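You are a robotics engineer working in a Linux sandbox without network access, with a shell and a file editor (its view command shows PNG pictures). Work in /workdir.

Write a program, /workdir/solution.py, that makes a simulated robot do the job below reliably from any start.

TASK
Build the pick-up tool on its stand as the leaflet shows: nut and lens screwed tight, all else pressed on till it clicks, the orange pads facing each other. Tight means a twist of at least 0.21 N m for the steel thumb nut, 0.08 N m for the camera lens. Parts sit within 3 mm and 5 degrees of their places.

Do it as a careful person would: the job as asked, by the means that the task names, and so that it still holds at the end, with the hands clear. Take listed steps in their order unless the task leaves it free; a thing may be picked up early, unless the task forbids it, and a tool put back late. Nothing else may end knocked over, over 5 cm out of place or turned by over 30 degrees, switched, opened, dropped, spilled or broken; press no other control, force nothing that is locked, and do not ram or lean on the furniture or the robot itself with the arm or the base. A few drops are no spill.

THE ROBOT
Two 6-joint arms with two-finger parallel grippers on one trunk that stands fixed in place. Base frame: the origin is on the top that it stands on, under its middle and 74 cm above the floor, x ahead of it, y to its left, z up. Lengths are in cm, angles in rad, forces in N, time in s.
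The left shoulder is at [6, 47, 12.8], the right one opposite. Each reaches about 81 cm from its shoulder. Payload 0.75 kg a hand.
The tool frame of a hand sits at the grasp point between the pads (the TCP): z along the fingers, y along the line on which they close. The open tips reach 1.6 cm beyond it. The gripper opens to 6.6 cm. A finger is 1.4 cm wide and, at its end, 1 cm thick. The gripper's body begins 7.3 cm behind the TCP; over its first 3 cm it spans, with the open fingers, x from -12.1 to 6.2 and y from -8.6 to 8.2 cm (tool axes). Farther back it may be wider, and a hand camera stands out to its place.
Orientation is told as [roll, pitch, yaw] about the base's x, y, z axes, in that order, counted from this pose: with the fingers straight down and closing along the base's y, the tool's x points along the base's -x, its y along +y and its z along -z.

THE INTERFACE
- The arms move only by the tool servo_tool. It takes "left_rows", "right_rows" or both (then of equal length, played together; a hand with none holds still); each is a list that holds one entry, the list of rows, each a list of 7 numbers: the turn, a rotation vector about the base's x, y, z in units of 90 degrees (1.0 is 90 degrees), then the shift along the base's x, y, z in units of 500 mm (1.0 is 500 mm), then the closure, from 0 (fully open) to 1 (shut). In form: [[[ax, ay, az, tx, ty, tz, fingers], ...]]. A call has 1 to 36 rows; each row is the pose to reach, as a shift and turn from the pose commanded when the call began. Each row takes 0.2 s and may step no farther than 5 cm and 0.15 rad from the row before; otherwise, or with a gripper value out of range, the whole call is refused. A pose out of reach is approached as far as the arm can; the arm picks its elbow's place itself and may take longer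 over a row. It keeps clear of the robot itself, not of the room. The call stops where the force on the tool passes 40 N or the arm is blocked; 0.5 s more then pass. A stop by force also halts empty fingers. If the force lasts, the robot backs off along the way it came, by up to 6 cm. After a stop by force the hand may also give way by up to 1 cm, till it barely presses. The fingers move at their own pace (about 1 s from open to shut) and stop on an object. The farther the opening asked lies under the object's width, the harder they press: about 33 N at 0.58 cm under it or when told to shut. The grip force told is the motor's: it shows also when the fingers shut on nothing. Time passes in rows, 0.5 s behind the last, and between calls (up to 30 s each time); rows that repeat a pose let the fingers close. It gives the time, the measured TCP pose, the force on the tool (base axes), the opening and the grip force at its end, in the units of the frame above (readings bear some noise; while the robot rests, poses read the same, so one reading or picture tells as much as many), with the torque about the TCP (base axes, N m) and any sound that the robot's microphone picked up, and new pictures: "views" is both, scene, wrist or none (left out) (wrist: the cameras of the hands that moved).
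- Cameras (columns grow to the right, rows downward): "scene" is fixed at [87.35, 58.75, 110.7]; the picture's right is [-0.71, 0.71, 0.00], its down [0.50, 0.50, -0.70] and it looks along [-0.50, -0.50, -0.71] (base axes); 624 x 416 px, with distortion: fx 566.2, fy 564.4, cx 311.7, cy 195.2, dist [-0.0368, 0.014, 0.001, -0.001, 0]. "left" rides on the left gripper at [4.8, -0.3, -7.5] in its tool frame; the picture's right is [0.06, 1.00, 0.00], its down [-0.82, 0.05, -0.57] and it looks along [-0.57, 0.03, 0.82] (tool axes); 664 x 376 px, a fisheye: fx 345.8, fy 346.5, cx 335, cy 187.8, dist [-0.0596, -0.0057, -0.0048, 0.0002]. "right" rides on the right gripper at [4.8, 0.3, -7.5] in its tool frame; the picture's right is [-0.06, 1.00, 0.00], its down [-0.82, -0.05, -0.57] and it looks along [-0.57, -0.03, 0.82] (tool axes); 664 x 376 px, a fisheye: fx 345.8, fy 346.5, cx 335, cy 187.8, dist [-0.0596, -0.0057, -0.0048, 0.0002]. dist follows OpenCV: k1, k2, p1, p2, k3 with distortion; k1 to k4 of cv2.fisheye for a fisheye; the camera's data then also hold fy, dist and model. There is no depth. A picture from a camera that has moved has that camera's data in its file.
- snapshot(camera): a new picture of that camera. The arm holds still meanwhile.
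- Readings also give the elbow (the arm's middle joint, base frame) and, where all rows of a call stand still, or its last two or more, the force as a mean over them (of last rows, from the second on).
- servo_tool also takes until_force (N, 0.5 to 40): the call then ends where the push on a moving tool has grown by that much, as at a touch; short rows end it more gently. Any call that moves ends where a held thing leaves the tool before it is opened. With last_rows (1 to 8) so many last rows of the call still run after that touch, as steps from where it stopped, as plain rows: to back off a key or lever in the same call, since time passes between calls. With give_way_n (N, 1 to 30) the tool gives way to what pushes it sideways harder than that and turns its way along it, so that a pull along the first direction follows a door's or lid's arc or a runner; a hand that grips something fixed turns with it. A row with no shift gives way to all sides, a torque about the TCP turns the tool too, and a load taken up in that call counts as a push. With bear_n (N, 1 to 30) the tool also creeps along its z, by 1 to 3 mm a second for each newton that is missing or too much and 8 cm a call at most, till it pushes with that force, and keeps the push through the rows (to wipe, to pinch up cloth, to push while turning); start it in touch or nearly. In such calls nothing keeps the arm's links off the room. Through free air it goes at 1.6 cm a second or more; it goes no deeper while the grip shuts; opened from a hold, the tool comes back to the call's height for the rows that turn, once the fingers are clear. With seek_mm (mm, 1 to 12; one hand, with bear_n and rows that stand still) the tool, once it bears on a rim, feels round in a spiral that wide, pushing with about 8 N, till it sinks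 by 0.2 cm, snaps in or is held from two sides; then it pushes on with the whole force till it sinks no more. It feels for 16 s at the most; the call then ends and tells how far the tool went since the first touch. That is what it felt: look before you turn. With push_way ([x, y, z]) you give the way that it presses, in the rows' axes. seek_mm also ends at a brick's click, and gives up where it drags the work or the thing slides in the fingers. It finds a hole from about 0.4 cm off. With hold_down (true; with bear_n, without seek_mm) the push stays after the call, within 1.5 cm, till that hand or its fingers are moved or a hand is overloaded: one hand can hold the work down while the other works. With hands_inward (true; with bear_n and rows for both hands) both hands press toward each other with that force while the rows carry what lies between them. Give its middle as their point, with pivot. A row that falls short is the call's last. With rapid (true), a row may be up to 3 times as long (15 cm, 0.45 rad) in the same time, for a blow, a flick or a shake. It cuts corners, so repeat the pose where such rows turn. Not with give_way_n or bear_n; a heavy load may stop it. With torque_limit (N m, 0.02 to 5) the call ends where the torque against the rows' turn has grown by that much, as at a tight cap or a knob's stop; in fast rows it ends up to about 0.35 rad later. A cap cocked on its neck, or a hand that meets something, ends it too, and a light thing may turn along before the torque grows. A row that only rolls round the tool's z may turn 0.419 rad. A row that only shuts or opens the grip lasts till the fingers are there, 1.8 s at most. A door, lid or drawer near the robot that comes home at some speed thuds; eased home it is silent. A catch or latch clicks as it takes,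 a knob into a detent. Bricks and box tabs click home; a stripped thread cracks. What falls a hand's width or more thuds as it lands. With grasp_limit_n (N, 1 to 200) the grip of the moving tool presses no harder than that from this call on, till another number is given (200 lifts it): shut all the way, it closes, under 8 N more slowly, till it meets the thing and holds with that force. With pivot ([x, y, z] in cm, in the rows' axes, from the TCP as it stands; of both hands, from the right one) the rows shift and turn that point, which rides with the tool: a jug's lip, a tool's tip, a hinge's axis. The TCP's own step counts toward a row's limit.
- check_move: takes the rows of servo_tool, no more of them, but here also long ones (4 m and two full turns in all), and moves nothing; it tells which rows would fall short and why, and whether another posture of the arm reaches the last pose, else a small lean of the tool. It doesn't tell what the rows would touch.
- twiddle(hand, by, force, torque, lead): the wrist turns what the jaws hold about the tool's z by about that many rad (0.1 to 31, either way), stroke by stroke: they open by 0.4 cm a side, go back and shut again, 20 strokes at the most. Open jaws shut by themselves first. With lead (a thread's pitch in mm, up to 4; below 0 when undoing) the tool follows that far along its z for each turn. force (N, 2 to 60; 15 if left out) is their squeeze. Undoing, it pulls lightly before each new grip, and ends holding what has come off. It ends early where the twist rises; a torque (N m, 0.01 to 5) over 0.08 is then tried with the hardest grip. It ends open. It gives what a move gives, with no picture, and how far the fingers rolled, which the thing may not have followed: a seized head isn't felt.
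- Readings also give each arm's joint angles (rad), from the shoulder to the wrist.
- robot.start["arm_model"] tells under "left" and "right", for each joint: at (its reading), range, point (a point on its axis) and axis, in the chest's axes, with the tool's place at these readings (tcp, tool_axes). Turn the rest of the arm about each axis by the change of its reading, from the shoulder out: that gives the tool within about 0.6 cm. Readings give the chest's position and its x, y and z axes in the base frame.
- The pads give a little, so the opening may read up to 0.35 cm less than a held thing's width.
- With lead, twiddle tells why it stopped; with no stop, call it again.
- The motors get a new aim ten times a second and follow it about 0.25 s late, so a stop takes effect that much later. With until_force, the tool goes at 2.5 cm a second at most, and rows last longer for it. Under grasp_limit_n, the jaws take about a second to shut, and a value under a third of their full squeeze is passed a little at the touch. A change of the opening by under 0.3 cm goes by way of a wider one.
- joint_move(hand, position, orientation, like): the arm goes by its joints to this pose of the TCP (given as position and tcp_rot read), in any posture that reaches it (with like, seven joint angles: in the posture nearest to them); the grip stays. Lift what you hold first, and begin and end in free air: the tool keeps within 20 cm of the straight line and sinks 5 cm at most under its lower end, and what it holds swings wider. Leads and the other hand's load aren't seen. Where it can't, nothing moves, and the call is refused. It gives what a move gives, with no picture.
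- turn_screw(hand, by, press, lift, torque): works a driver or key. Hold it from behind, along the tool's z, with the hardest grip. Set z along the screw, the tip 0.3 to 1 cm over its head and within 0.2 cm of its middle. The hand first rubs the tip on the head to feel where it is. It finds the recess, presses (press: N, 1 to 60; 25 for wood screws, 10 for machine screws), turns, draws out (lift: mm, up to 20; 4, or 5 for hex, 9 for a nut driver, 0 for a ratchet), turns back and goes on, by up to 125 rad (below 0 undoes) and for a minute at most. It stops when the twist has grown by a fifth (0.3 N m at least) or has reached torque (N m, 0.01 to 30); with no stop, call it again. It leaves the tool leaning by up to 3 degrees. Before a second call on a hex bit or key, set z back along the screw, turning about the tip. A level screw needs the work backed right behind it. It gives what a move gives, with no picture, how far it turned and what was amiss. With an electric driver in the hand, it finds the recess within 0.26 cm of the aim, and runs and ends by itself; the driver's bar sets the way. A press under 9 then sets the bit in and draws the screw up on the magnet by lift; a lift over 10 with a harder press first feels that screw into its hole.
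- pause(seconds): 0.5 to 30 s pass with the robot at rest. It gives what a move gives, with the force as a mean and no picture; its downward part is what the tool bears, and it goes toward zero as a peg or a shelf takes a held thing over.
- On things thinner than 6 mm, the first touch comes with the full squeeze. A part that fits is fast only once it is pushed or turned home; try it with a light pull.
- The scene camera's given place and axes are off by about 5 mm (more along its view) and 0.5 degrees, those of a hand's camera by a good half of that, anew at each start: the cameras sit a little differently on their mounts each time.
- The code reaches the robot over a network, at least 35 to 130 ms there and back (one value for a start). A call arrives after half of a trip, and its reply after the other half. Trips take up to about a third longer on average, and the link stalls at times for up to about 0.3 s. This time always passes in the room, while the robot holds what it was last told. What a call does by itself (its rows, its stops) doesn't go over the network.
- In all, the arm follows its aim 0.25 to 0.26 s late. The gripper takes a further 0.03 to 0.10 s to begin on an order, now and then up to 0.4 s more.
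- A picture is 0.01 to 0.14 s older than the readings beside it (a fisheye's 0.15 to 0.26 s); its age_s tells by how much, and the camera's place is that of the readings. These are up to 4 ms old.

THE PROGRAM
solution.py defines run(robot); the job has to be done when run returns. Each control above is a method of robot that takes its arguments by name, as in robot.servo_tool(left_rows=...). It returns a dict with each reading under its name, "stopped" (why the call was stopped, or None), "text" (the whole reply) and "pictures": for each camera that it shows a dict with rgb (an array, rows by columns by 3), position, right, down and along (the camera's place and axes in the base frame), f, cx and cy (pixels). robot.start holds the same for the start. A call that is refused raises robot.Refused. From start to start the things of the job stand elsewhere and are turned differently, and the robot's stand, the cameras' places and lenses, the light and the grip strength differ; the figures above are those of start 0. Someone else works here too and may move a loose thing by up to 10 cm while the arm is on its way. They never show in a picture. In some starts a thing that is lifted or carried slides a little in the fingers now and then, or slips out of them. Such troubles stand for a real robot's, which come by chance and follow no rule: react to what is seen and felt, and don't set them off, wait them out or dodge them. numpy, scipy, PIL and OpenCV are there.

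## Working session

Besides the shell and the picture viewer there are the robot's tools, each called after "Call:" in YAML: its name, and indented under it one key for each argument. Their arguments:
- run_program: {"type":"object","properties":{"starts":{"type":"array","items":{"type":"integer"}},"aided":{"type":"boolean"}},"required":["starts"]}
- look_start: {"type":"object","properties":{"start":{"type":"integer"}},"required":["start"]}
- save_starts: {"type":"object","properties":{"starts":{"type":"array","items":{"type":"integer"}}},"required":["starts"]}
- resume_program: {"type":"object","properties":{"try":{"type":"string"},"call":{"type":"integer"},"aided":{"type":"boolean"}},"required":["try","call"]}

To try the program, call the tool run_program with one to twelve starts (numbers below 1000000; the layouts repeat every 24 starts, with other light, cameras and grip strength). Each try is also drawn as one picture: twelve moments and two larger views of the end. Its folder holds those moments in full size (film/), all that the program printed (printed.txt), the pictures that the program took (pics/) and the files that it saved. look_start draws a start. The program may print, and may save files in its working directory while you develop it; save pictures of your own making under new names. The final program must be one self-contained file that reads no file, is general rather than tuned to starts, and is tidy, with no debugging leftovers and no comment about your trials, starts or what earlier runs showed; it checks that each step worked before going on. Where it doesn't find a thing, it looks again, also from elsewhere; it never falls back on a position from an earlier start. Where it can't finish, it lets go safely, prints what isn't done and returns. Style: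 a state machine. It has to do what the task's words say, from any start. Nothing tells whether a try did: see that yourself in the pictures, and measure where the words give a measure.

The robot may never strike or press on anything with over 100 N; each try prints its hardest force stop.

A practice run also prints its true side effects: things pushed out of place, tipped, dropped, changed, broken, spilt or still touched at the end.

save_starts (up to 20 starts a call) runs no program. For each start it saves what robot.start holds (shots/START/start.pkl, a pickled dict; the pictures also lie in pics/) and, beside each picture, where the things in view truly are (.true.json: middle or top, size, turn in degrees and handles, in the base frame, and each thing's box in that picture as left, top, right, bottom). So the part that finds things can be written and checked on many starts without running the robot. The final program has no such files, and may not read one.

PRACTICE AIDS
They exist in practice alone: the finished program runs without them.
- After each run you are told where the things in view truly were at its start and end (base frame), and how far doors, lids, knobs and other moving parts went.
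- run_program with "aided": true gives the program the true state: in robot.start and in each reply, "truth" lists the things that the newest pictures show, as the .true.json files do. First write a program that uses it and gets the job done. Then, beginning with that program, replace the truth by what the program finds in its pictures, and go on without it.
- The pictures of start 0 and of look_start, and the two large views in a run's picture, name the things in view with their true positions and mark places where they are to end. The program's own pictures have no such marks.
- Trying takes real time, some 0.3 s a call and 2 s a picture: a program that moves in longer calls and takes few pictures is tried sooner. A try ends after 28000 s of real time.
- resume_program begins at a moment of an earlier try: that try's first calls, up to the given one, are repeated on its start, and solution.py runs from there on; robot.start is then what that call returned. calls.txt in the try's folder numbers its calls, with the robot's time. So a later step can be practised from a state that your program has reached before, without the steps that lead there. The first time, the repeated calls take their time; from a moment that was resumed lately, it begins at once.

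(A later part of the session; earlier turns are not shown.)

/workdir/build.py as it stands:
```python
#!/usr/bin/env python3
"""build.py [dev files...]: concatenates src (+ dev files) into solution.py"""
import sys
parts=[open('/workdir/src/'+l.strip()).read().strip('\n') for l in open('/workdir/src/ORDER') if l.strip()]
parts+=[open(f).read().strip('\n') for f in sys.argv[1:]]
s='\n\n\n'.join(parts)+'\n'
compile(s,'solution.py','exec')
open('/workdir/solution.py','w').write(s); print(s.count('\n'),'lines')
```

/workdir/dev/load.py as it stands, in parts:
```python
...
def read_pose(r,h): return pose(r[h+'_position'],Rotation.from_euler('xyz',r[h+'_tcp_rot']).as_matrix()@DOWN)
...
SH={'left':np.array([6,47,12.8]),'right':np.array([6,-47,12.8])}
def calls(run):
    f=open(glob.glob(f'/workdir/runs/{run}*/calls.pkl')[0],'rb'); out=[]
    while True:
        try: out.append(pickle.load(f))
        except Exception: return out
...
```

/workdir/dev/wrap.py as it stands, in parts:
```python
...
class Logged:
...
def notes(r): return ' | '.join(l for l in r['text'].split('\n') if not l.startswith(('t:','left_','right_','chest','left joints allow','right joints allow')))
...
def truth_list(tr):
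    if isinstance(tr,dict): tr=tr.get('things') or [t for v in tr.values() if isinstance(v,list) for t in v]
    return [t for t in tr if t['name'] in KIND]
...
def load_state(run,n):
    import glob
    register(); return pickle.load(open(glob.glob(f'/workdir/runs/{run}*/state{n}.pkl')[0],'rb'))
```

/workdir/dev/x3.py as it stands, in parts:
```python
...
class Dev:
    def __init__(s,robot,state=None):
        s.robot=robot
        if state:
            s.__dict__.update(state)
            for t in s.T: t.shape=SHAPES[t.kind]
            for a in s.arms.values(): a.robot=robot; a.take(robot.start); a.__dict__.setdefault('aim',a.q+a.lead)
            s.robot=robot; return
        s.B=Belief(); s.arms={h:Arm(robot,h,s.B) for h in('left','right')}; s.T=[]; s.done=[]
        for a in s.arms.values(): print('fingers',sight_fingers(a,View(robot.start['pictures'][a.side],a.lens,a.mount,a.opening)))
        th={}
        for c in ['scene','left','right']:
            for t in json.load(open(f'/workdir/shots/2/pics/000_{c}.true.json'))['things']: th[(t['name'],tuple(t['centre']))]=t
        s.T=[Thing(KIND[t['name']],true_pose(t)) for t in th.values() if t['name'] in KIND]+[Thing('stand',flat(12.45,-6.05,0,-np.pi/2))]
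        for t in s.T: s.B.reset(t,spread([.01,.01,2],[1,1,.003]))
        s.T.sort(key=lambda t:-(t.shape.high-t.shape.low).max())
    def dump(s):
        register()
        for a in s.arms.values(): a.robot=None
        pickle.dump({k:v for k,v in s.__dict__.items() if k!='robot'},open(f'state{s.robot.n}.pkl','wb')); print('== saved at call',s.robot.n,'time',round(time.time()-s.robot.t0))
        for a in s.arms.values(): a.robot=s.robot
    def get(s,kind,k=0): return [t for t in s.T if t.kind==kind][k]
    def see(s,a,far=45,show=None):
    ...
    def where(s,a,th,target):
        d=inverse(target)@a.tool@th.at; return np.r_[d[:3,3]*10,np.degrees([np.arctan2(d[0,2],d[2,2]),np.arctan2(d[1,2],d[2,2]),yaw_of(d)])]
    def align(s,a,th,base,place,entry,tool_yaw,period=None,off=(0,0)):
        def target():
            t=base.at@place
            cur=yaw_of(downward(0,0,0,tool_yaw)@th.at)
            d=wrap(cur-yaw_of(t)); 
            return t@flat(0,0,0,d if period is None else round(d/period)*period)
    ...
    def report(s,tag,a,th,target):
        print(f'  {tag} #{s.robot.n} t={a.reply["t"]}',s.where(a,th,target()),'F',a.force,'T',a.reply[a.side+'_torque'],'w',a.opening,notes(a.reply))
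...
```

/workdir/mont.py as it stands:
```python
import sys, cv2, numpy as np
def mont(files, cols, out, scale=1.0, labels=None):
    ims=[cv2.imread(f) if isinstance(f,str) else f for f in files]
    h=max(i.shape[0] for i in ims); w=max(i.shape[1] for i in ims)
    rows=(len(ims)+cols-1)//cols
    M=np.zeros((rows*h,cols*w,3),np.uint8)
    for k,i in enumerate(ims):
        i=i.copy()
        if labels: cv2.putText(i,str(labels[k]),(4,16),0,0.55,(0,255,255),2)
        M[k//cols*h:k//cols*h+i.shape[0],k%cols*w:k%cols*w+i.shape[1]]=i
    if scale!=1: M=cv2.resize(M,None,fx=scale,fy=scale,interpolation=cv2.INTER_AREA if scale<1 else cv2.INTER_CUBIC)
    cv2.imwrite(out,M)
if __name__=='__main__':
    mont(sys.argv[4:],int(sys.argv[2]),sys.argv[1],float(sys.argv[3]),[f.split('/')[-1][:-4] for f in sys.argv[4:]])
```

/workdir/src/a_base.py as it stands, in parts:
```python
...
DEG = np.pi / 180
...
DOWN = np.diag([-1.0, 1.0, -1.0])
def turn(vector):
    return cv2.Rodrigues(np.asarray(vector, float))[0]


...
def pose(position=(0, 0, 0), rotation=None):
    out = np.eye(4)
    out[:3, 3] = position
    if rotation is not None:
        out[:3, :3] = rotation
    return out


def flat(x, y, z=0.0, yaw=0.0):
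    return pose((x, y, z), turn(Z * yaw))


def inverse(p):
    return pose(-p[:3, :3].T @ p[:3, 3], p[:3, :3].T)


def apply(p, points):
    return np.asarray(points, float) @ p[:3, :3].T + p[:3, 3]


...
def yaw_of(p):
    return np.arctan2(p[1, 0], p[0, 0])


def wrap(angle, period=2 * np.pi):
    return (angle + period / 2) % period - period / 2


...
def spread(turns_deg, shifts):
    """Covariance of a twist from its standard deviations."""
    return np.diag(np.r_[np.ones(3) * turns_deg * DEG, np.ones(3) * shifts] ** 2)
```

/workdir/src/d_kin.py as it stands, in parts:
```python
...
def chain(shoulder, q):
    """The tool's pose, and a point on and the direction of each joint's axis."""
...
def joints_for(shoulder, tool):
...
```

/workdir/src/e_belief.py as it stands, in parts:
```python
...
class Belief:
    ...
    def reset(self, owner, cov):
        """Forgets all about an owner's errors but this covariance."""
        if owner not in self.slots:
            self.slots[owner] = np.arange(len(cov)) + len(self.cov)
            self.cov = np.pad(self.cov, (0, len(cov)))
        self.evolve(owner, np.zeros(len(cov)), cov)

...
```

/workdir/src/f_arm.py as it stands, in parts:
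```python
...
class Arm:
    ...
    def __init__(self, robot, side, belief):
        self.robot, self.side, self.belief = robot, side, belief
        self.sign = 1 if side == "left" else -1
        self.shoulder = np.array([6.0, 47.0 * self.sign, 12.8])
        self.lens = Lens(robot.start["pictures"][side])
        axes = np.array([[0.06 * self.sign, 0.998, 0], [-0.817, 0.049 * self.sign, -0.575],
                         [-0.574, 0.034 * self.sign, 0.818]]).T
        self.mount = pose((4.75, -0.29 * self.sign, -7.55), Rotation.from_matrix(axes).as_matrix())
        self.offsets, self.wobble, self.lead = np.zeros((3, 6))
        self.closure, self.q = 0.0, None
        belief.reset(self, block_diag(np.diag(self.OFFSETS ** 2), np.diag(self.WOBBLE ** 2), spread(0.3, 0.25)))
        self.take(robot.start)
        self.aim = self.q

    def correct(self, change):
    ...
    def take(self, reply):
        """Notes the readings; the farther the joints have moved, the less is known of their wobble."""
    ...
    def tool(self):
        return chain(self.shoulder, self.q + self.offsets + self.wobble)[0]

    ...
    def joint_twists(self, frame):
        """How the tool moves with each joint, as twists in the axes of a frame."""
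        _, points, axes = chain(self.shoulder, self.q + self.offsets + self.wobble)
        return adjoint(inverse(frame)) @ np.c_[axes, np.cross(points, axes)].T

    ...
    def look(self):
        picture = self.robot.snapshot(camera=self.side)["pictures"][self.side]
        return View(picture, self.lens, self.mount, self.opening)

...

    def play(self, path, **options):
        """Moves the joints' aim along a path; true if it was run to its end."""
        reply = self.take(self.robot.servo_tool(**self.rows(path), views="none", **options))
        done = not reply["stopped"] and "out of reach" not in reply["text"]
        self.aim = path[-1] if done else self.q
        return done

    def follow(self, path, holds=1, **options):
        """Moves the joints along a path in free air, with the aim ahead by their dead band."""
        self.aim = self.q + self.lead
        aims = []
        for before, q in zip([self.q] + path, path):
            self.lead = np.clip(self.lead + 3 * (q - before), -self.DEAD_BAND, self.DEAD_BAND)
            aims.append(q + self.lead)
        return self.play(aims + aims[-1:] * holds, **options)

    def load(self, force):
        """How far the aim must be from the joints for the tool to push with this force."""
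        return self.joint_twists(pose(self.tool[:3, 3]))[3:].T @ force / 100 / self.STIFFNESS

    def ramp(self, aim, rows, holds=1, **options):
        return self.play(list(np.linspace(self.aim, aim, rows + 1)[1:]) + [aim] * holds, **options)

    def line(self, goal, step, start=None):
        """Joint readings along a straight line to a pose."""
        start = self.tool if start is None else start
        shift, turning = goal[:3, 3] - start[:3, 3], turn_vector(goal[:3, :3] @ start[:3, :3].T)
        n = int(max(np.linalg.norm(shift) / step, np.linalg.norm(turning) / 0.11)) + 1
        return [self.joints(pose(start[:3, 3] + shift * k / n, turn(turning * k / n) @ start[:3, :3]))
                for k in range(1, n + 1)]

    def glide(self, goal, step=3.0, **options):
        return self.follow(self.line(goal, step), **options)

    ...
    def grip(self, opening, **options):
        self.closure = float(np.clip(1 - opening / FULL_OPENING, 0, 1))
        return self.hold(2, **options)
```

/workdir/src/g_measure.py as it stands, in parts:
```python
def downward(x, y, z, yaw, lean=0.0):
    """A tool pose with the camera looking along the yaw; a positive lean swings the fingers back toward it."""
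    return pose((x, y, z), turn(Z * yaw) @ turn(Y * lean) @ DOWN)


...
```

```bash
cd /workdir && cat > dev/t13.py <<'EOF'
exec(open('/workdir/dev/load.py').read())
for s in range(0,24,3):
    st=pickle.load(open(f'/workdir/shots/{s}/start.pkl','rb')); print(s,st['left_position'],st['left_tcp_rot'],st['right_position'],st['right_tcp_rot'])
def lags(run,R0,P0):
    C=calls(run); rows={h:[] for h in SH}
    cmd={h:pose(np.array(C[0][3][h+'_position'])+P0,DOWN if R0 is None else read_pose(C[0][3],h)[:3,:3]) for h in SH}
    for n,name,kw,r in C[1:]:
        if name!='servo_tool': continue
        for h in SH:
            if h+'_rows' in kw:
                row=kw[h+'_rows'][0][-1]
                cmd[h]=pose(cmd[h][:3,3]+np.array(row[3:6])*50,turn(np.array(row[:3])*np.pi/2)@cmd[h][:3,:3])
                if r['stopped'] or 'out of reach' in r['text'] or 'bear_n' in kw: cmd[h]=cmd[h]*np.nan; continue
                if np.isnan(cmd[h]).any(): continue
                M=read_pose(r,h); q=joints_for(SH[h],M); qc=joints_for(SH[h],cmd[h])
                rows[h].append(np.r_[(qc-q)*1e3,(cmd[h]-M)[:3,3]*10,q,n])
    return rows
np.set_printoptions(precision=1)
for run in ['008','009','011']:
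  for R0 in (None,1):
    rows=lags(run,R0,0)
    for h in SH:
        D=np.array(rows[h])
        if len(D): print(run,'nominal' if R0 is None else 'measured',h,len(D),'mean',D[:,:9].mean(0),'sd',D[:,:9].std(0))
print(np.array(lags('008',None,0)['left'])[:40:2]*np.r_[np.ones(9),np.ones(6)*57.3,1])
EOF
python3 dev/t13.py
```

```text
0 [28.73, 2.82, 26.29] [0.021, 0.01, -0.007] [32.54, -26.34, 26.97] [-0.012, 0.014, 0.003]
3 [30.16, 29.05, 28.32] [0.013, 0.016, -0.002] [39.63, -47.04, 27.58] [-0.002, 0.019, 0.005]
6 [28.71, 2.58, 24.04] [0.021, 0.011, -0.007] [27.7, -22.12, 30.77] [-0.016, 0.011, 0.003]
9 [27.68, 8.32, 27.69] [0.019, 0.012, -0.005] [30.23, -18.33, 24.3] [-0.014, 0.012, 0.005]
12 [29.93, 46.97, 31.03] [0.002, 0.017, -0.007] [33.92, -40.6, 31.64] [-0.005, 0.017, 0.0]
15 [39.66, 46.84, 30.31] [0.002, 0.021, 0.0] [27.86, -35.35, 31.04] [-0.007, 0.014, 0.003]
18 [28.83, 1.02, 24.04] [0.021, 0.011, -0.007] [40.39, -39.18, 27.01] [-0.007, 0.02, 0.002]
21 [34.59, 30.15, 28.63] [0.01, 0.015, -0.003] [34.39, -7.42, 24.06] [-0.019, 0.014, 0.007]
008 nominal left 57 mean [  2.6  -8.3  -1.6  -0.4 -15.   -0.7   1.6  -2.8   4. ] sd [3.5 9.9 8.4 2.3 4.4 6.5 1.5 2.1 3.7]
008 nominal right 58 mean [ -0.2  -5.4   7.1  -1.5 -28.2   8.2   1.1   3.6   0.2] sd [3.9 8.9 8.8 2.7 4.9 6.  1.8 1.8 3.5]
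008 measured left 57 mean [ -3.2  -0.3 -13.   12.    0.6  -6.8   1.6  -2.8   4. ] sd [ 4.9 11.  10.7  5.6  8.2  7.1  1.5  2.1  3.7]
008 measured right 58 mean [  8.2   0.4  -1.2 -19.9 -17.1  10.8   1.1   3.6   0.2] sd [ 5.3 10.4 11.1  7.1  9.3  6.3  1.8  1.8  3.5]
009 nominal left 143 mean [ -0.6  -5.1  -0.4   0.7 -16.5  -1.1   1.1  -3.2   2. ] sd [3.9 7.7 6.6 1.7 2.8 3.3 1.7 1.5 4.6]
009 measured left 143 mean [ -6.2   4.2 -13.1  12.3   1.5  -7.5   1.1  -3.2   2. ] sd [4.  7.6 6.6 1.9 2.7 3.4 1.7 1.5 4.6]
011 nominal left 19 mean [  1.9  -1.9  -0.2   0.1 -19.6  -0.4   0.9  -2.7   2.4] sd [ 5.  21.2 11.   3.1 11.8  6.9  2.   2.3 10.1]
011 nominal right 5 mean [  0.2  -2.4  14.8  -1.4 -32.5  10.1   1.4   2.8  -4.1] sd [ 2.7  9.1 11.4  2.5  2.7  9.   1.5  2.8  1.3]
011 measured left 19 mean [ -6.6   3.4  -7.9  16.8 -10.  -12.4   0.9  -2.7   2.4] sd [ 6.  20.4 12.1  6.2 13.4 12.7  2.   2.3 10.1]
011 measured right 5 mean [ 10.   -1.5  16.9 -15.1 -33.6  11.9   1.4   2.8  -4.1] sd [ 7.3 10.6 10.7 10.  16.8 10.9  1.5  2.8  1.3]
[[  -4.5  -10.7    9.8   -0.3  -16.1    5.9   -1.1   -0.5   -0.1  -71.6  -18.6  110.6   -0.9   87.9    8.3    2. ]
 [   7.2   -1.4   -9.2   -0.8  -12.2   -5.5    4.7   -1.3    3.3  -49.     6.8   83.6    1.7   90.4 -113.8    6. ]
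 [   8.3  -20.    10.5   -3.5  -18.9    3.5    1.6    1.9    4.5  -44.7    4.8   85.4   -0.9   90.6  120.7    9. ]
 [  -0.9  -19.    13.3    0.8  -25.9   -7.4    0.    -1.1    3.3  -79.5    4.5   96.8    0.6   79.2   10.    13. ]
 [   0.3   -1.   -12.9    5.2  -13.3   -2.6    2.2   -6.     4.2  -80.    16.6   88.9    0.7   75.4   -6.1   16. ]
 [   1.3   -1.9  -10.6   -1.   -15.3    2.5    1.4   -5.9    3.9  -80.    16.6   88.8    0.5   74.9   -5.6   18. ]
 [   0.9   -2.   -10.3   -0.5   -9.7   -9.1    1.1   -4.7    3.9  -80.    16.6   88.7    0.8   75.1   -5.9   20. ]
 [   0.8  -26.5    1.3   -4.9  -22.6   -2.6   -0.3   -3.5   11.   -84.1   14.1   86.1    0.3   80.3  -12.1   22. ]
 [   0.4   -1.4    2.5    3.2  -15.3    6.5    1.1   -2.3   -0.1  -84.1   14.    86.     0.3   80.2  -11.8   24. ]
 [   1.5   -3.2    1.4    0.5  -17.3   -1.8    1.    -2.9    0.9  -84.2   14.4   86.1    0.4   80.6  -11.9   26. ]
 [   6.1   -3.     7.3   -0.7  -16.2    8.2    2.7   -0.9   -0.8  -81.8   16.4   89.    -0.8   74.1   -8.1   28. ]
 [   5.    -2.9  -13.8    0.8  -11.8  -10.7    3.2   -5.8    5.3  -81.8   16.4   89.5   -0.8   74.5   -7.6   30. ]
 [   5.4   -3.    -9.6    0.6  -15.8    4.7    3.3   -5.4    4.3  -81.8   16.4   88.5   -0.8   74.2   -7.9   32. ]
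 [   7.3    2.7  -16.6   -0.6  -10.2   -2.8    4.1   -5.5    3.8  -80.3   18.    80.6    0.4   81.3  -10.1   34. ]
 [   6.4   -3.1  -10.    -4.5  -11.7   10.     2.8   -4.3    4.4  -80.3   18.3   80.2    0.1   81.7  -10.    36. ]
 [   7.4   -4.4   -8.     0.7  -12.7    8.5    4.2   -3.7    4.3  -80.3   18.4   80.1   -0.2   82.2   -9.6   38. ]
 [  -2.3   -0.1    4.5   -2.6  -12.3    9.1   -1.4   -1.4   -1.2  -82.8   19.4   84.5   -0.2   75.8    5.6   40. ]
 [  -2.7   -1.5   -8.3    0.7  -18.2   -8.2   -0.3   -6.     3.1  -82.8   19.5   84.5   -0.2   76.8    6.    42. ]
 [  -2.9   -1.9   -7.9    1.3   -8.4   -6.1   -0.5   -3.9    3.2  -82.8   19.5   84.4   -0.2   76.     5.5   44. ]
 [   4.9  -26.6    2.5   -2.7  -22.     2.3    2.2   -2.7   11.3  -79.3   18.4   79.6   -0.7   82.2    6.    46. ]]
```

```bash
cd /workdir
python3 - <<'EOF'
s=open('src/f_arm.py').read()
a=s.index('    def play(self, path'); b=s.index('    def load(self')
s=s[:a]+'''    def play(self, path, **options):
        """Moves the joints' aim along a path; true if it was run to its end."""
        reply = self.take(self.robot.servo_tool(**self.rows(path), views="none", **options))
        done = not reply["stopped"] and "out of reach" not in reply["text"]
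        self.aim, self.free = path[-1] if done else self.q, False
        return done

    def aims(self, path):
        """The aims that take the joints along a path: ahead of them by their sag and their dead band."""
        if self.free:
            self.sag = self.aim - self.q - self.lead
        aims = []
        for before, q in zip([self.q] + path, path):
            self.lead = np.clip(self.lead + 3 * (q - before), -self.DEAD_BAND, self.DEAD_BAND)
            aims.append(q + self.lead + self.sag)
        return aims

    def follow(self, path, holds=1, **options):
        """Moves the joints along a path in free air; true if they got to its end."""
        aims = self.aims(path)
        self.free = self.play(aims + aims[-1:] * holds, **options)
        return self.free

'''+s[b:]
s=s.replace("        self.aim = self.q\n","        self.aim = joints_for(self.shoulder, pose(robot.start[side + \"_position\"], DOWN))\n        self.free = True\n")
s=s.replace("self.offsets, self.wobble, self.lead = np.zeros((3, 6))","self.offsets, self.wobble, self.lead, self.sag = np.zeros((4, 6))")
s=s.replace('''    def line(self, goal''','''    def reset_aim(self):
        """Makes the aim known again by naming a pose outright."""
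        goal = chain(self.shoulder, self.q + self.sag)[0]
        angles = Rotation.from_matrix(goal[:3, :3] @ DOWN).as_euler("xyz")
        aim = self.q + self.sag
        self.take(self.robot.joint_move(hand=self.side, position=goal[:3, 3].tolist(), orientation=angles.tolist()))
        self.aim, self.free = aim, False

    def line(self, goal''')
open('src/f_arm.py','w').write(s)
s=open('dev/x3.py').read()
s=s.replace("; a.__dict__.setdefault('aim',a.q+a.lead)","")
open('dev/x3.py','w').write(s)
EOF
cat > dev/x3a.py <<'EOF'
def tr(robot,a,name):
    a.look(); print('   ',[(t['name'],t['centre'],t['yaw'],t['tilt'],t['foot_top_z']) for t in truth_list(robot.truth) if name in t['name']])
def wiggle(a,centre,n,amp=(.035,.014),turns=2.5):
    k=np.arange(1,n+1)/n; r=np.minimum(k*1.3,1); ph=2*np.pi*turns*k
    return [centre+np.r_[0,0,0,amp[0]*r[i]*np.cos(ph[i]),amp[1]*r[i]*np.sin(ph[i]),0] for i in range(n)]
def run(robot):
    robot=Logged(robot,63); s=Dev(robot,load_state('014',63))
    a=s.arms['left']; th=s.get('plate'); nut=s.get('nut')
    for b in s.arms.values():
        b.sag=np.r_[0,-5,0,0,-16,0]*1e-3; b.reset_aim(); print(b.reply['t'],notes(b.reply),(b.aim-b.q)*1e3); b.free=True
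    def rep(tag): s.report(tag,a,nut,tg); print('        lag',((a.aim-a.q)*1e3).round(1))
    tg=s.align(a,nut,th,flat(0,0,2.4),1.26,0*DEG); s.dump()
    base=tg(); tg=lambda: th.at@flat(0,0,2.4,yaw_of(base)-yaw_of(th.at))
    for off in [(0,0),(.25,0),(-.25,0),(0,.25),(0,-.25),(0,0)]:
        print('offset',off)
        g=lambda dz: flat(*off,dz)@tg()@inverse(nut.at)
        a.glide(g(2.6),.4); a.glide(g(1.5),.12); rep('over')
        aims=a.aims(a.line(g(1.15),.1)); c=aims[-1]+a.load(-Z*3)
        a.play(aims+[(aims[-1]+c)/2,c,c]); rep('touch')
        if s.where(a,nut,tg())[2]>9.5:
            a.play(wiggle(a,c,24)+[c,c]); rep('wiggled')
        a.free=False
        if off==(0,0): tr(robot,a,'nut')
    s.dump()
EOF
python3 build.py dev/wrap.py dev/x3.py dev/x3a.py
```

```text
1008 lines
```

Call:
resume_program:
  try: "014_start2"
  call: 63
  aided: true

```text
start 2: the program ran to its end; ended at 183 s after 33 calls; force stops 0; side effects: tool nut is still touched; picture: runs/019_start2/film.png
truly, at the start (base frame, cm): adapter plate middle [4.2, 18.1, 1.2], turned -98.0 degrees; steel thumb nut middle [34.8, -1.5, 1.0], turned 118.0 degrees; red air coupling middle [36.9, -11.4, 1.3], turned 116.0 degrees; blue air coupling middle [27.9, 16.1, 1.3], turned 130.0 degrees; black camera middle [41.3, 19.1, 2.5], turned -55.0 degrees; camera lens middle [27.8, 5.3, 1.8], turned -47.0 degrees; ring light middle [16.6, 23.7, 0.8], turned -102.0 degrees; white diffuser middle [19.2, 13.9, 0.6], turned -22.0 degrees; gripper body middle [1.0, -15.8, 2.0], turned 166.0 degrees; vacuum block middle [24.9, -1.9, 3.1], turned 93.0 degrees; gripper finger middle [25.2, -39.0, 2.2], turned 92.0 degrees; suction cup middle [9.3, -34.0, 1.0],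 turned -90.0 degrees; gripper finger middle [12.2, -22.7, 2.2], turned -109.0 degrees; suction cup middle [36.0, -40.1, 1.0], turned 149.0 degrees; leaflet middle [50.8, -7.9, 13.3], turned -88.0 degrees; finger rest middle [14.2, -31.0, 0.7], turned -90.0 degrees
truly, at the end (base frame, cm): adapter plate middle [12.6, -6.0, 5.5], turned -88.0 degrees; steel thumb nut middle [12.5, -5.9, 8.9], turned -134.0 degrees; red air coupling middle [36.9, -11.4, 1.3], turned 116.0 degrees; blue air coupling middle [27.9, 16.1, 1.3], turned 130.0 degrees; black camera middle [41.3, 19.1, 2.5], turned -55.0 degrees; camera lens middle [27.8, 5.3, 1.8], turned -47.0 degrees; ring light middle [16.6, 23.7, 0.8], turned -102.0 degrees; white diffuser middle [19.2, 13.9, 0.6], turned -22.0 degrees; gripper body middle [1.0, -15.8, 2.0], turned 166.0 degrees; vacuum block middle [24.9, -1.9, 3.1], turned 93.0 degrees; gripper finger middle [25.2, -39.0, 2.2], turned 92.0 degrees; suction cup middle [9.3, -34.0, 1.0], turned -90.0 degrees; gripper finger middle [12.2, -22.7, 2.2], turned -109.0 degrees; suction cup middle [36.0, -40.1, 1.0], turned 149.0 degrees; finger rest middle [14.2, -31.0, 0.7], turned -90.0 degrees; leaflet middle [50.8, -7.9, 13.3], turned -88.0 degrees
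2 -0.51 -0.11] F [  2.4 -13.4   0. ] T [0.1, 0.07, 0.11] w 2.63 
        lag [ -5.2 -33.3 -10.   -4.    1.3   6.3]
  touch #78 t=126.8 [ 0.06  0.34 13.65 -0.47  0.09 -0.29] F [  2.2 -13.2   0.7] T [0.12, -0.07, 0.01] w 2.63 
        lag [  0.3 -25.9  -5.6  -2.7  -0.    1.4]
  wiggled #79 t=132.6 [ 0.53 -1.57 12.82 -0.64  0.49 -0.24] F [ 0.6 -4.7 -1.6] T [-0.09, 0.05, 0.04] w 2.63 
        lag [  0.3 -24.4 -11.3   3.4  -0.5   1.9]
offset (-0.25, 0)
  over #81 t=137.2 [ 2.7   0.79 18.86 -0.21 -0.59  0.07] F [ 2.1 -4.9 -0.1] T [-0.04, 0.07, -0.11] w 2.63 
        lag [ -7.4 -30.5   6.    2.   -9.9  -3.9]
  touch #82 t=139.9 [ 4.24 -2.62 11.43 -0.26 -0.23 -0.01] F [ 0.9 -0.3  2. ] T [-0.09, 0.0, 0.11] w 2.63 
        lag [ -3.5 -12.4   0.7  -2.3   0.3   3.4]
  wiggled #83 t=145.7 [ 6.51 -6.06 11.5  -0.47  0.3  -0.36] F [-1.4  1.2  4.1] T [0.13, 0.07, 0.04] w 2.63 
        lag [  0.2 -10.6  -2.4   5.5  -4.4   0.5]
offset (0, 0.25)
  over #85 t=149.3 [-1.26 -0.47 18.23 -0.   -0.55  0.01] F [  2.2 -18.    1.4] T [0.11, 0.08, -0.11] w 2.63 
        lag [  6.9 -37.1   0.4  -1.2  -4.8  -6.2]
  touch #86 t=151.9 [-1.37 -0.95 10.32 -0.66 -0.15  0.33] F [  0.5 -10.5   2.7] T [-0.06, 0.05, 0.08] w 2.63 
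        lag [  2.6 -14.7  -6.5   1.   10.5  -1. ]
  wiggled #87 t=157.6 [-1.53 -1.04 10.41 -1.15  0.15  0.68] F [  1.3 -11.5   4.5] T [0.04, 0.15, 0.02] w 2.63 
        lag [ -1.9 -14.1  -7.4  11.3  10.5  -0.3]
offset (0, -0.25)
  over #89 t=162.2 [ 3.25  3.2  16.38  0.03 -0.34 -0.2 ] F [ 1.1 -0.2  1.4] T [0.1, 0.08, -0.08] w 2.63 
        lag [ -5.6 -10.1  -8.9   1.9   2.7   0. ]
  touch #90 t=164.8 [ 3.93  1.95 11.56 -0.3   0.06 -0.1 ] F [ 0.2 -3.6  3.4] T [-0.19, -0.06, -0.09] w 2.63 
        lag [  5.3 -16.9   2.2   0.6   1.2  -1.1]
  wiggled #91 t=170.6 [ 4.71 -1.17 11.63 -0.39  0.55 -0.1 ] F [ 0.1 -4.   4.1] T [0.08, 0.13, 0.02] w 2.63 
        lag [  7.1 -12.9  -5.    6.3  -2.1   0.3]
offset (0, 0)
  over #93 t=173.9 [ 1.06  3.07 17.99 -0.16 -0.54 -0.2 ] F [  3.1 -21.    0.5] T [0.12, -0.01, -0.13] w 2.63 
        lag [  1.9 -43.7   5.5   1.6  -6.7  -8.3]
  touch #94 t=176.7 [ 0.57 -0.9  12.87 -0.48 -0.11  0.69] F [  2.6 -15.    1.7] T [0.14, -0.05, 0.03] w 2.63 
        lag [  0.6 -28.3  -2.7   1.7   2.   -1.1]
  wiggled #95 t=182.5 [-0.18 -2.01 12.34 -0.32  0.14  0.69] F [ 2.  -9.1 -0.5] T [0.05, 0.09, -0.03] w 2.63 
        lag [  0.5 -27.7  -5.6   1.5  -0.8  -1.3]
    [('steel thumb nut', [12.5, -5.9, 8.9], -134.0, 0, [8.0, 9.9])]
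== saved at call 96 time 116
```

```bash
cd /workdir && head -24 runs/019_start2/printed.txt
```

```text
103.8  [ -0.26 -11.97   2.36  -0.46  -6.4    1.57]
104.6  [-1.08 -4.6  -0.56  0.16 -3.22 -1.24]
  see 67 nut:0.69 SLID [ 2.94 -0.    5.78] [-0.18 -0.22  0.  ] stan:0.00 plat:0.62 fing:0.66
  see 69 nut:0.68 stan:0.00 plat:0.63
  at [-2.35  0.73 23.31  0.1  -0.06  0.33]
  at [ 0.29 -2.13 18.4  -0.11  0.13 -0.09] F [ 0.6  2.1 -0.4]
  see 71 nut:0.67 stan:0.00 plat:0.63
  truth [('adapter plate', [12.6, -6.0, 5.5], -88.0, 0, [4.3, 6.7]), ('steel thumb nut', [12.5, -5.9, 9.5], -135.0, 1, [8.6, 10.5])]
  at [ 0.43 -1.81 18.49 -0.06  0.09 -0.13]
== saved at call 71 time 19
offset (0, 0)
  over #73 t=118.4 [ 1.12  1.21 17.57 -0.27 -0.44  0.05] F [-1.  -3.5  3.7] T [0.12, -0.04, -0.05] w 2.63 
        lag [ 6.7 -7.2 -8.3 -2.7  0.1 -7.3]
  touch #74 t=121.0 [-0.94  0.15  7.39 -0.25  0.25  0.36] F [-0.1 -2.8  3.6] T [0.07, -0.03, 0.03] w 2.63 
        lag [  2.6  -2.3 -16.1   3.5  11.5  -1. ]
    [('steel thumb nut', [12.7, -6.0, 8.4], -134.0, 0, [7.5, 9.4])]
offset (0.25, 0)
  over #77 t=124.6 [-1.78  3.8  15.58  0.22 -0.51 -0.11] F [  2.4 -13.4   0. ] T [0.1, 0.07, 0.11] w 2.63 
        lag [ -5.2 -33.3 -10.   -4.    1.3   6.3]
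  touch #78 t=126.8 [ 0.06  0.34 13.65 -0.47  0.09 -0.29] F [  2.2 -13.2   0.7] T [0.12, -0.07, 0.01] w 2.63 
        lag [  0.3 -25.9  -5.6  -2.7  -0.    1.4]
  wiggled #79 t=132.6 [ 0.53 -1.57 12.82 -0.64  0.49 -0.24] F [ 0.6 -4.7 -1.6] T [-0.09, 0.05, 0.04] w 2.63 
        lag [  0.3 -24.4 -11.3   3.4  -0.5   1.9]
offset (-0.25, 0)
```

```bash
cd /workdir && cat > dev/x3a.py <<'EOF'
def tr(robot,a,name):
    a.look(); print('   ',[(t['name'],t['centre'],t['yaw'],t['tilt'],t['foot_top_z']) for t in truth_list(robot.truth) if name in t['name']])
def miss(a,th,target):
    "where the J2 arc meets the level of the target"
    at=a.tool@th.at; J=a.joint_twists(pose(at[:3,3])); d=target[:3,3]-at[:3,3]
    dq2=d[2]/J[5,1]
    return np.r_[d[:2]-J[3:5,1]*dq2, wrap(yaw_of(target)-yaw_of(at))],J,dq2
def trim(a,th,target,n=4):
    o=[]
    for k in range(n+1):
        e,J,_=miss(a,th,target); dq=np.linalg.solve(J[[3,4,2],3:],e); o.append((dq[:2]*1e3).round(1))
        if np.hypot(*e[:2])<.04 or k==n: break
        dq[np.abs(dq)<.0012]=0
        a.ramp(a.aim+np.r_[0,0,0,dq],1,2)
    print('   trim',*o)
def run(robot):
    robot=Logged(robot,71); s=Dev(robot,load_state('019',71))
    a=s.arms['left']; th=s.get('plate'); nut=s.get('nut'); st=s.get('stand')
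    print('plate on stand',(inverse(st.at)@th.at)[:3,3]*10)
    y=yaw_of(a.tool@nut.at)
    tg=lambda: flat(*apply(st.at,(0,0,6.7)),y)
    def rep(tag): s.report(tag,a,nut,tg); print('        lag',((a.aim-a.q)*1e3).round(1))
    for off in [(0,0),(.15,0),(-.15,0),(0,.15),(0,-.15),(.22,0),(-.22,0),(0,.22),(0,-.22),(0,0)]:
        print('offset',off)
        t=tg()@flat(*off,1.2)
        trim(a,nut,t); rep('trimmed')
        dq=miss(a,nut,t)[2]; top=a.aim.copy()
        a.ramp(a.aim+np.r_[0,dq+.012+(.024 if off!=(0,0) or robot.n>80 else 0),0,0,0,0],8,1); rep('down')
        dq=miss(a,nut,tg()@flat(0,0,1.8))[2]
        a.ramp(a.aim+np.r_[0,dq-.030,0,0,0,0],6,1); rep('up')
    s.dump()
EOF
python3 build.py dev/wrap.py dev/x3.py dev/x3a.py
```

```text
1015 lines
```

Call:
resume_program:
  try: "019_start2"
  call: 71
  aided: true

```text
start 2: the program ran to its end; ended at 199 s after 55 calls; force stops 0; side effects: tool nut is still touched; picture: runs/020_start2/film.png
truly, at the start (base frame, cm): adapter plate middle [4.2, 18.1, 1.2], turned -98.0 degrees; steel thumb nut middle [34.8, -1.5, 1.0], turned 118.0 degrees; red air coupling middle [36.9, -11.4, 1.3], turned 116.0 degrees; blue air coupling middle [27.9, 16.1, 1.3], turned 130.0 degrees; black camera middle [41.3, 19.1, 2.5], turned -55.0 degrees; camera lens middle [27.8, 5.3, 1.8], turned -47.0 degrees; ring light middle [16.6, 23.7, 0.8], turned -102.0 degrees; white diffuser middle [19.2, 13.9, 0.6], turned -22.0 degrees; gripper body middle [1.0, -15.8, 2.0], turned 166.0 degrees; vacuum block middle [24.9, -1.9, 3.1], turned 93.0 degrees; gripper finger middle [25.2, -39.0, 2.2], turned 92.0 degrees; suction cup middle [9.3, -34.0, 1.0], turned -90.0 degrees; gripper finger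 middle [12.2, -22.7, 2.2], turned -109.0 degrees; suction cup middle [36.0, -40.1, 1.0], turned 149.0 degrees; leaflet middle [50.8, -7.9, 13.3], turned -88.0 degrees; finger rest middle [14.2, -31.0, 0.7], turned -90.0 degrees
truly, at the end (base frame, cm): adapter plate middle [12.6, -6.0, 5.5], turned -88.0 degrees; steel thumb nut middle [12.8, -6.2, 10.0], turned -137.0 degrees; red air coupling middle [36.9, -11.4, 1.3], turned 116.0 degrees; blue air coupling middle [27.9, 16.1, 1.3], turned 130.0 degrees; black camera middle [41.3, 19.1, 2.5], turned -55.0 degrees; camera lens middle [27.8, 5.3, 1.8], turned -47.0 degrees; ring light middle [16.6, 23.7, 0.8], turned -102.0 degrees; white diffuser middle [19.2, 13.9, 0.6], turned -22.0 degrees; gripper body middle [1.0, -15.8, 2.0], turned 166.0 degrees; vacuum block middle [24.9, -1.9, 3.1], turned 93.0 degrees; gripper finger middle [25.2, -39.0, 2.2], turned 92.0 degrees; suction cup middle [9.3, -34.0, 1.0], turned -90.0 degrees; gripper finger middle [12.2, -22.7, 2.2], turned -109.0 degrees; suction cup middle [36.0, -40.1, 1.0], turned 149.0 degrees; finger rest middle [14.2, -31.0, 0.7], turned -90.0 degrees; leaflet middle [50.8, -7.9, 13.3], turned -88.0 degrees
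9 -0.06] F [-1.2 14.9 -0.8] T [-0.14, -0.01, -0.05] w 2.65 
        lag [ -0.6  -3.  -19.5  -2.4   5.4   2.8]
  up #105 t=166.8 [ 2.51  0.07 18.32  0.05 -1.17  0.03] F [  1.2 -10.8  -3.4] T [-0.08, -0.04, -0.04] w 2.65 
        lag [ -0.9 -33.5 -17.5   0.8   4.3   3.6]
offset (-0.22, 0)
   trim [17.8  8.7] [7.1 0.3] [-4.5  6. ] [-5.5 -7. ] [3.1 4.4]
  trimmed #109 t=171.5 [-0.75  1.09 21.43  0.78 -1.65 -0.07] F [  2.5 -16.7   0.8] T [0.11, -0.09, -0.01] w 2.65 
        lag [ -0.6 -28.4 -16.2   0.4   6.2   1. ]
  down #110 t=173.9 [-2.25 -0.89  8.06  1.81 -0.1  -0.1 ] F [-0.8  9.5  2.6] T [-0.11, 0.04, -0.04] w 2.65 
        lag [ -0.5  -1.5 -13.2  -1.1  -2.5   1.1]
  up #111 t=175.9 [-0.82  1.32 16.87  1.18 -1.16 -0.07] F [  2.3 -17.2   0.2] T [0.07, 0.04, -0.01] w 2.65 
        lag [ -0.3 -37.   -7.2  -1.1  -0.1   1.3]
offset (0, 0.22)
   trim [-1.1 -7. ] [-0.8 -1.3]
  trimmed #112 t=177.0 [-0.08  2.4  17.21  0.9  -1.53 -0.08] F [  2.1 -17.   -0.8] T [0.05, 0.0, -0.04] w 2.65 
        lag [ -0.5 -34.5 -10.5  -0.3   1.7  -0.3]
  down #113 t=179.4 [-0.09  0.43  6.49  1.49 -0.35 -0.16] F [-1.6 11.4  1.5] T [0.04, -0.02, 0.01] w 2.65 
        lag [  0.6  -8.6 -10.9   1.5  -1.1  -0.3]
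  up #114 t=181.4 [ 0.58  2.47 19.43  0.86 -1.73 -0.18] F [  3.2 -21.2   0.9] T [0.11, 0.11, -0.09] w 2.65 
        lag [  1.  -38.1  -7.1  -1.5  -0.5  -0.7]
offset (0, -0.22)
   trim [-8.5 16.6] [-4.4  5.2] [ 8.4 -2.7] [ 2.5 -2.9] [-2.1 -3.4]
  trimmed #118 t=186.1 [-0.45 -2.03 20.94  0.97 -0.79 -0.01] F [ 1.  -7.  -1.9] T [-0.11, 0.07, 0.01] w 2.65 
        lag [  0.8 -32.9 -11.3   3.2  -0.4  -2.4]
  down #119 t=188.4 [-2.01 -2.46  7.91  1.96  0.31 -0.04] F [-2.3 16.6  0.4] T [-0.14, 0.04, -0.02] w 2.65 
        lag [ 0.8 -5.5 -9.8 -1.7 -2.1 -2.3]
  up #120 t=190.4 [-0.93 -1.92 17.51  1.21 -0.63 -0.02] F [  2.  -17.8  -0.8] T [0.1, 0.1, -0.03] w 2.65 
        lag [  0.8 -34.1 -13.8   1.1   2.5  -2.3]
offset (0, 0)
   trim [  0.9 -11.4] [ 0.  -6.9] [1.2 6.6] [ 0.7 -7.7] [ 0.3 -0.8]
  trimmed #124 t=195.1 [ 0.35  0.47 22.51  0.73 -1.61  0.05] F [-1.5  9.5 -4.7] T [-0.12, -0.01, 0.02] w 2.65 
        lag [  1.3 -25.6 -12.3   0.7  -8.   -0.7]
  down #125 t=197.4 [ 0.32 -0.11  2.14  1.64  0.07 -0.05] F [-2.3  9.5  0.7] T [-0.36, -0.01, 0.0] w 2.64 
        lag [  1.2  -9.2 -10.3   2.1  -3.9  -1.9]
  up #126 t=199.4 [ 1.26  1.9  19.23  0.61 -1.73 -0.02] F [  1.7 -13.3  -1.1] T [0.08, 0.03, -0.01] w 2.66 
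        lag [  1.1 -35.3 -13.2   1.3   1.5  -1.9]
== saved at call 126 time 105
```

```bash
cd /workdir && cut -c1-110 runs/020_start2/printed.txt | head -56
```

```text
plate on stand [ 0.63 -0.57 43.79]
offset (0, 0)
   trim [11.4 -3.4] [0.6 2.3] [0.9 1.8] [ 2.2 -3.4] [ 2.5 -3.9]
  trimmed #75 t=119.1 [ 0.21 -0.77 15.84  0.51 -0.25 -0.11] F [ 1.9 -6.8  0.7] T [-0.07, -0.03, -0.07] w 2.65 
        lag [ -4.4 -25.4  -6.7   3.7  -2.   -4.1]
  down #76 t=121.4 [-1.27 -1.74  9.35  1.15  0.41 -0.13] F [-1.9 19.9 -3.5] T [-0.08, -0.1, -0.1] w 2.65 
        lag [ -4.2 -17.2  -8.8  -0.1  -4.5  -4. ]
  up #77 t=123.4 [-0.59 -0.77 22.15  0.43 -0.82 -0.1 ] F [ 1.7 -7.9 -3.5] T [0.0, 0.02, -0.11] w 2.65 
        lag [ -4.  -39.1  -9.2  -0.3  -3.7  -3.4]
offset (0.15, 0)
   trim [ -6.2 -11. ] [ 2.3 -1.1] [2.5 0.8] [-1.1  3.2] [-6.   4.7]
  trimmed #81 t=128.2 [ 1.36  2.38 25.84 -0.09 -1.75  0.31] F [  4.  -21.8   1.9] T [0.1, 0.08, 0.08] w 2.65 
        lag [ -3.7 -35.9  -2.7  -2.2  -2.5   4.8]
  down #82 t=130.6 [ 0.59 -0.46  2.98  0.97  0.26  0.26] F [-2.3 14.4 -1.9] T [-0.07, 0.03, 0.09] w 2.65 
        lag [ -3.1  -9.3 -16.   -0.1   6.6   4.8]
  up #83 t=132.5 [ 0.96  0.23 19.17  0.3  -0.77  0.19] F [  1.6 -11.7  -1.9] T [0.08, 0.01, 0.12] w 2.65 
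        lag [ -3.5 -43.3  -4.9   0.7  -7.4   2.7]
offset (-0.15, 0)
   trim [8.9 3.9] [-0.8  5. ] [-0.7 -1.4]
  trimmed #85 t=134.9 [-1.39  0.49 23.09  0.79 -1.25  0.21] F [ 1.8 -8.7 -1.9] T [-0.12, -0.01, 0.14] w 2.65 
        lag [ -2.6 -34.8  -7.   -2.1  -2.1  10.9]
  down #86 t=137.2 [-2.3  -1.66  8.23  1.53  0.19  0.17] F [-0.5  7.   3.5] T [0.04, 0.05, 0.15] w 2.65 
        lag [ -2.7  -1.1 -15.5  -0.5   1.5  10.6]
  up #87 t=139.2 [-1.95 -1.53 13.55  1.34 -0.1   0.07] F [ 0.4 -0.1 -6.3] T [-0.09, -0.02, 0.12] w 2.65 
        lag [ -2.4 -42.8  -9.7  -0.2  -5.    8.9]
offset (0, 0.15)
   trim [ -0.5 -16.6] [-0.4 -2.2] [-0.7  2.4] [0.3 5.6] [0.5 4.1]
  trimmed #91 t=144.2 [ 0.81  2.62 17.48  0.51 -1.37  0.02] F [  2.1 -11.   -1.9] T [-0.11, -0.02, 0.11] w 2.6
        lag [ -2.4 -37.   -6.7   0.9   1.8   9.3]
  down #92 t=146.5 [-0.14  1.18  7.26  1.15 -0.31 -0.23] F [-0.6  7.5 -0.6] T [-0.11, -0.02, 0.12] w 2.65 
        lag [-2.5 -8.8 -8.6  0.8  0.2  5.1]
  up #93 t=148.5 [ 0.83  1.57 19.67  0.51 -1.46 -0.49] F [  2.7 -17.6   0. ] T [0.1, -0.03, -0.03] w 2.65 
        lag [ -1.  -35.  -10.    0.    0.3   1.8]
offset (0, -0.15)
   trim [-3.8 11.1] [-3.8 -0.1] [ 2.6 -0.2] [ 1.9 -5.4] [2.6 1.5]
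  trimmed #97 t=153.2 [ 1.07 -0.84 22.92  0.37 -0.93  0.1 ] F [ 1.2 -4.9 -2.2] T [0.13, 0.0, -0.06] w 2.65 
        lag [ -1.2 -32.   -4.2   3.6  -9.3  -1.2]
  down #98 t=155.6 [-0.08 -0.39  4.6   1.29 -0.06  0.05] F [ 1.1 -2.2  2.8] T [0.15, -0.03, -0.03] w 2.65 
        lag [ -1.   -2.5 -17.5  -2.4   9.6  -0.9]
  up #99 t=157.5 [ 1.02 -0.2  17.31  0.41 -1.05  0.08] F [  2.6 -13.6  -1. ] T [-0.1, 0.06, -0.04] w 2.65 
        lag [ -1.2 -32.9 -19.    1.9   9.1  -1.2]
offset (0.22, 0)
   trim [-4.1 -5.4] [-3.4 -4.1] [1.2 6.2] [ 2. -4.] [ 2.4 -4.6]
  trimmed #103 t=162.3 [ 2.43 -0.67 19.43  0.09 -1.13  0.08] F [ 0.  -0.1 -3.9] T [-0.14, -0.03, -0.07] w 2.65
        lag [ -0.2 -29.4 -18.2   0.6   1.6   5.3]
  down #104 t=164.8 [ 1.36 -0.71  6.51  0.85 -0.19 -0.06] F [-1.2 14.9 -0.8] T [-0.14, -0.01, -0.05] w 2.65 
        lag [ -0.6  -3.  -19.5  -2.4   5.4   2.8]
  up #105 t=166.8 [ 2.51  0.07 18.32  0.05 -1.17  0.03] F [  1.2 -10.8  -3.4] T [-0.08, -0.04, -0.04] w 2.65 
        lag [ -0.9 -33.5 -17.5   0.8   4.3   3.6]
offset (-0.22, 0)
   trim [17.8  8.7] [7.1 0.3] [-4.5  6. ] [-5.5 -7. ] [3.1 4.4]
  trimmed #109 t=171.5 [-0.75  1.09 21.43  0.78 -1.65 -0.07] F [  2.5 -16.7   0.8] T [0.11, -0.09, -0.01] w 2.
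        lag [ -0.6 -28.4 -16.2   0.4   6.2   1. ]
  down #110 t=173.9 [-2.25 -0.89  8.06  1.81 -0.1  -0.1 ] F [-0.8  9.5  2.6] T [-0.11, 0.04, -0.04] w 2.65 
        lag [ -0.5  -1.5 -13.2  -1.1  -2.5   1.1]
  up #111 t=175.9 [-0.82  1.32 16.87  1.18 -1.16 -0.07] F [  2.3 -17.2   0.2] T [0.07, 0.04, -0.01] w 2.65 
```

```bash
cd /workdir
cat > dev/x3b.py <<'EOF'
def tr(robot,a,name):
    a.look(); print('   ',[(t['name'],t['centre'],t['yaw'],t['tilt'],t['foot_top_z']) for t in truth_list(robot.truth) if name in t['name']])
def roll(a,angle,step=.4,holds=1,extra=0,**o):
    n=int(abs(angle)/step)+1
    return a.ramp(a.aim+np.r_[0,0,0,0,0,angle]+extra,n,holds,**o)
EOF
cat > dev/x3a.py <<'EOF'
def run(robot):
    robot=Logged(robot,126); s=Dev(robot,load_state('020',126))
    a=s.arms['left']; th=s.get('plate'); nut=s.get('nut'); st=s.get('stand')
    y=yaw_of(a.tool@nut.at)
    tg=lambda: flat(*apply(st.at,(0,0,6.7)),y)
    def rep(tag): s.report(tag,a,nut,tg); print('        lag',((a.aim-a.q)*1e3).round(1),a.q[5].round(2))
    s.see(a,20,['nut']); rep('seen'); a.free=True; a.lead=a.DEAD_BAND*[0,-1.6,0,0,0,0]
    g=lambda dz: flat(0,0,dz)@tg()@inverse(nut.at)
    a.glide(g(1.6),.1); rep('over'); a.glide(g(.5),.12); rep('down'); tr(robot,a,'nut')
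    a.grip(3.9); rep('open'); a.free=True
    nut.at=a.tool@nut.at; nut.holder=None; s.B.reset(nut,spread(1,.3)); s.see(a,20,['nut']); print(nut.at[:3,3])
    a.glide(downward(*tg()[:2,3],nut.at[2,3]+.6+1.5,0.3),.1); s.dump()
    base=a.aim.copy()
    for i in range(9):
        a.grip(0,grasp_limit_n=20)
        roll(a,3.0,extra=a.load(-Z*4),holds=2); print('roll',a.reply['t'],a.tool[:3,3],((a.aim-a.q)*1e3).round(1),a.opening,a.reply['left_torque'],a.force,notes(a.reply))
        a.ramp(np.r_[base[:5],a.aim[5]],1,0); a.grip(3.9); tr(robot,a,'nut'); roll(a,-3.0)
    s.dump()
EOF
python3 build.py dev/wrap.py dev/x3.py dev/x3b.py dev/x3a.py
```

```text
1009 lines
```

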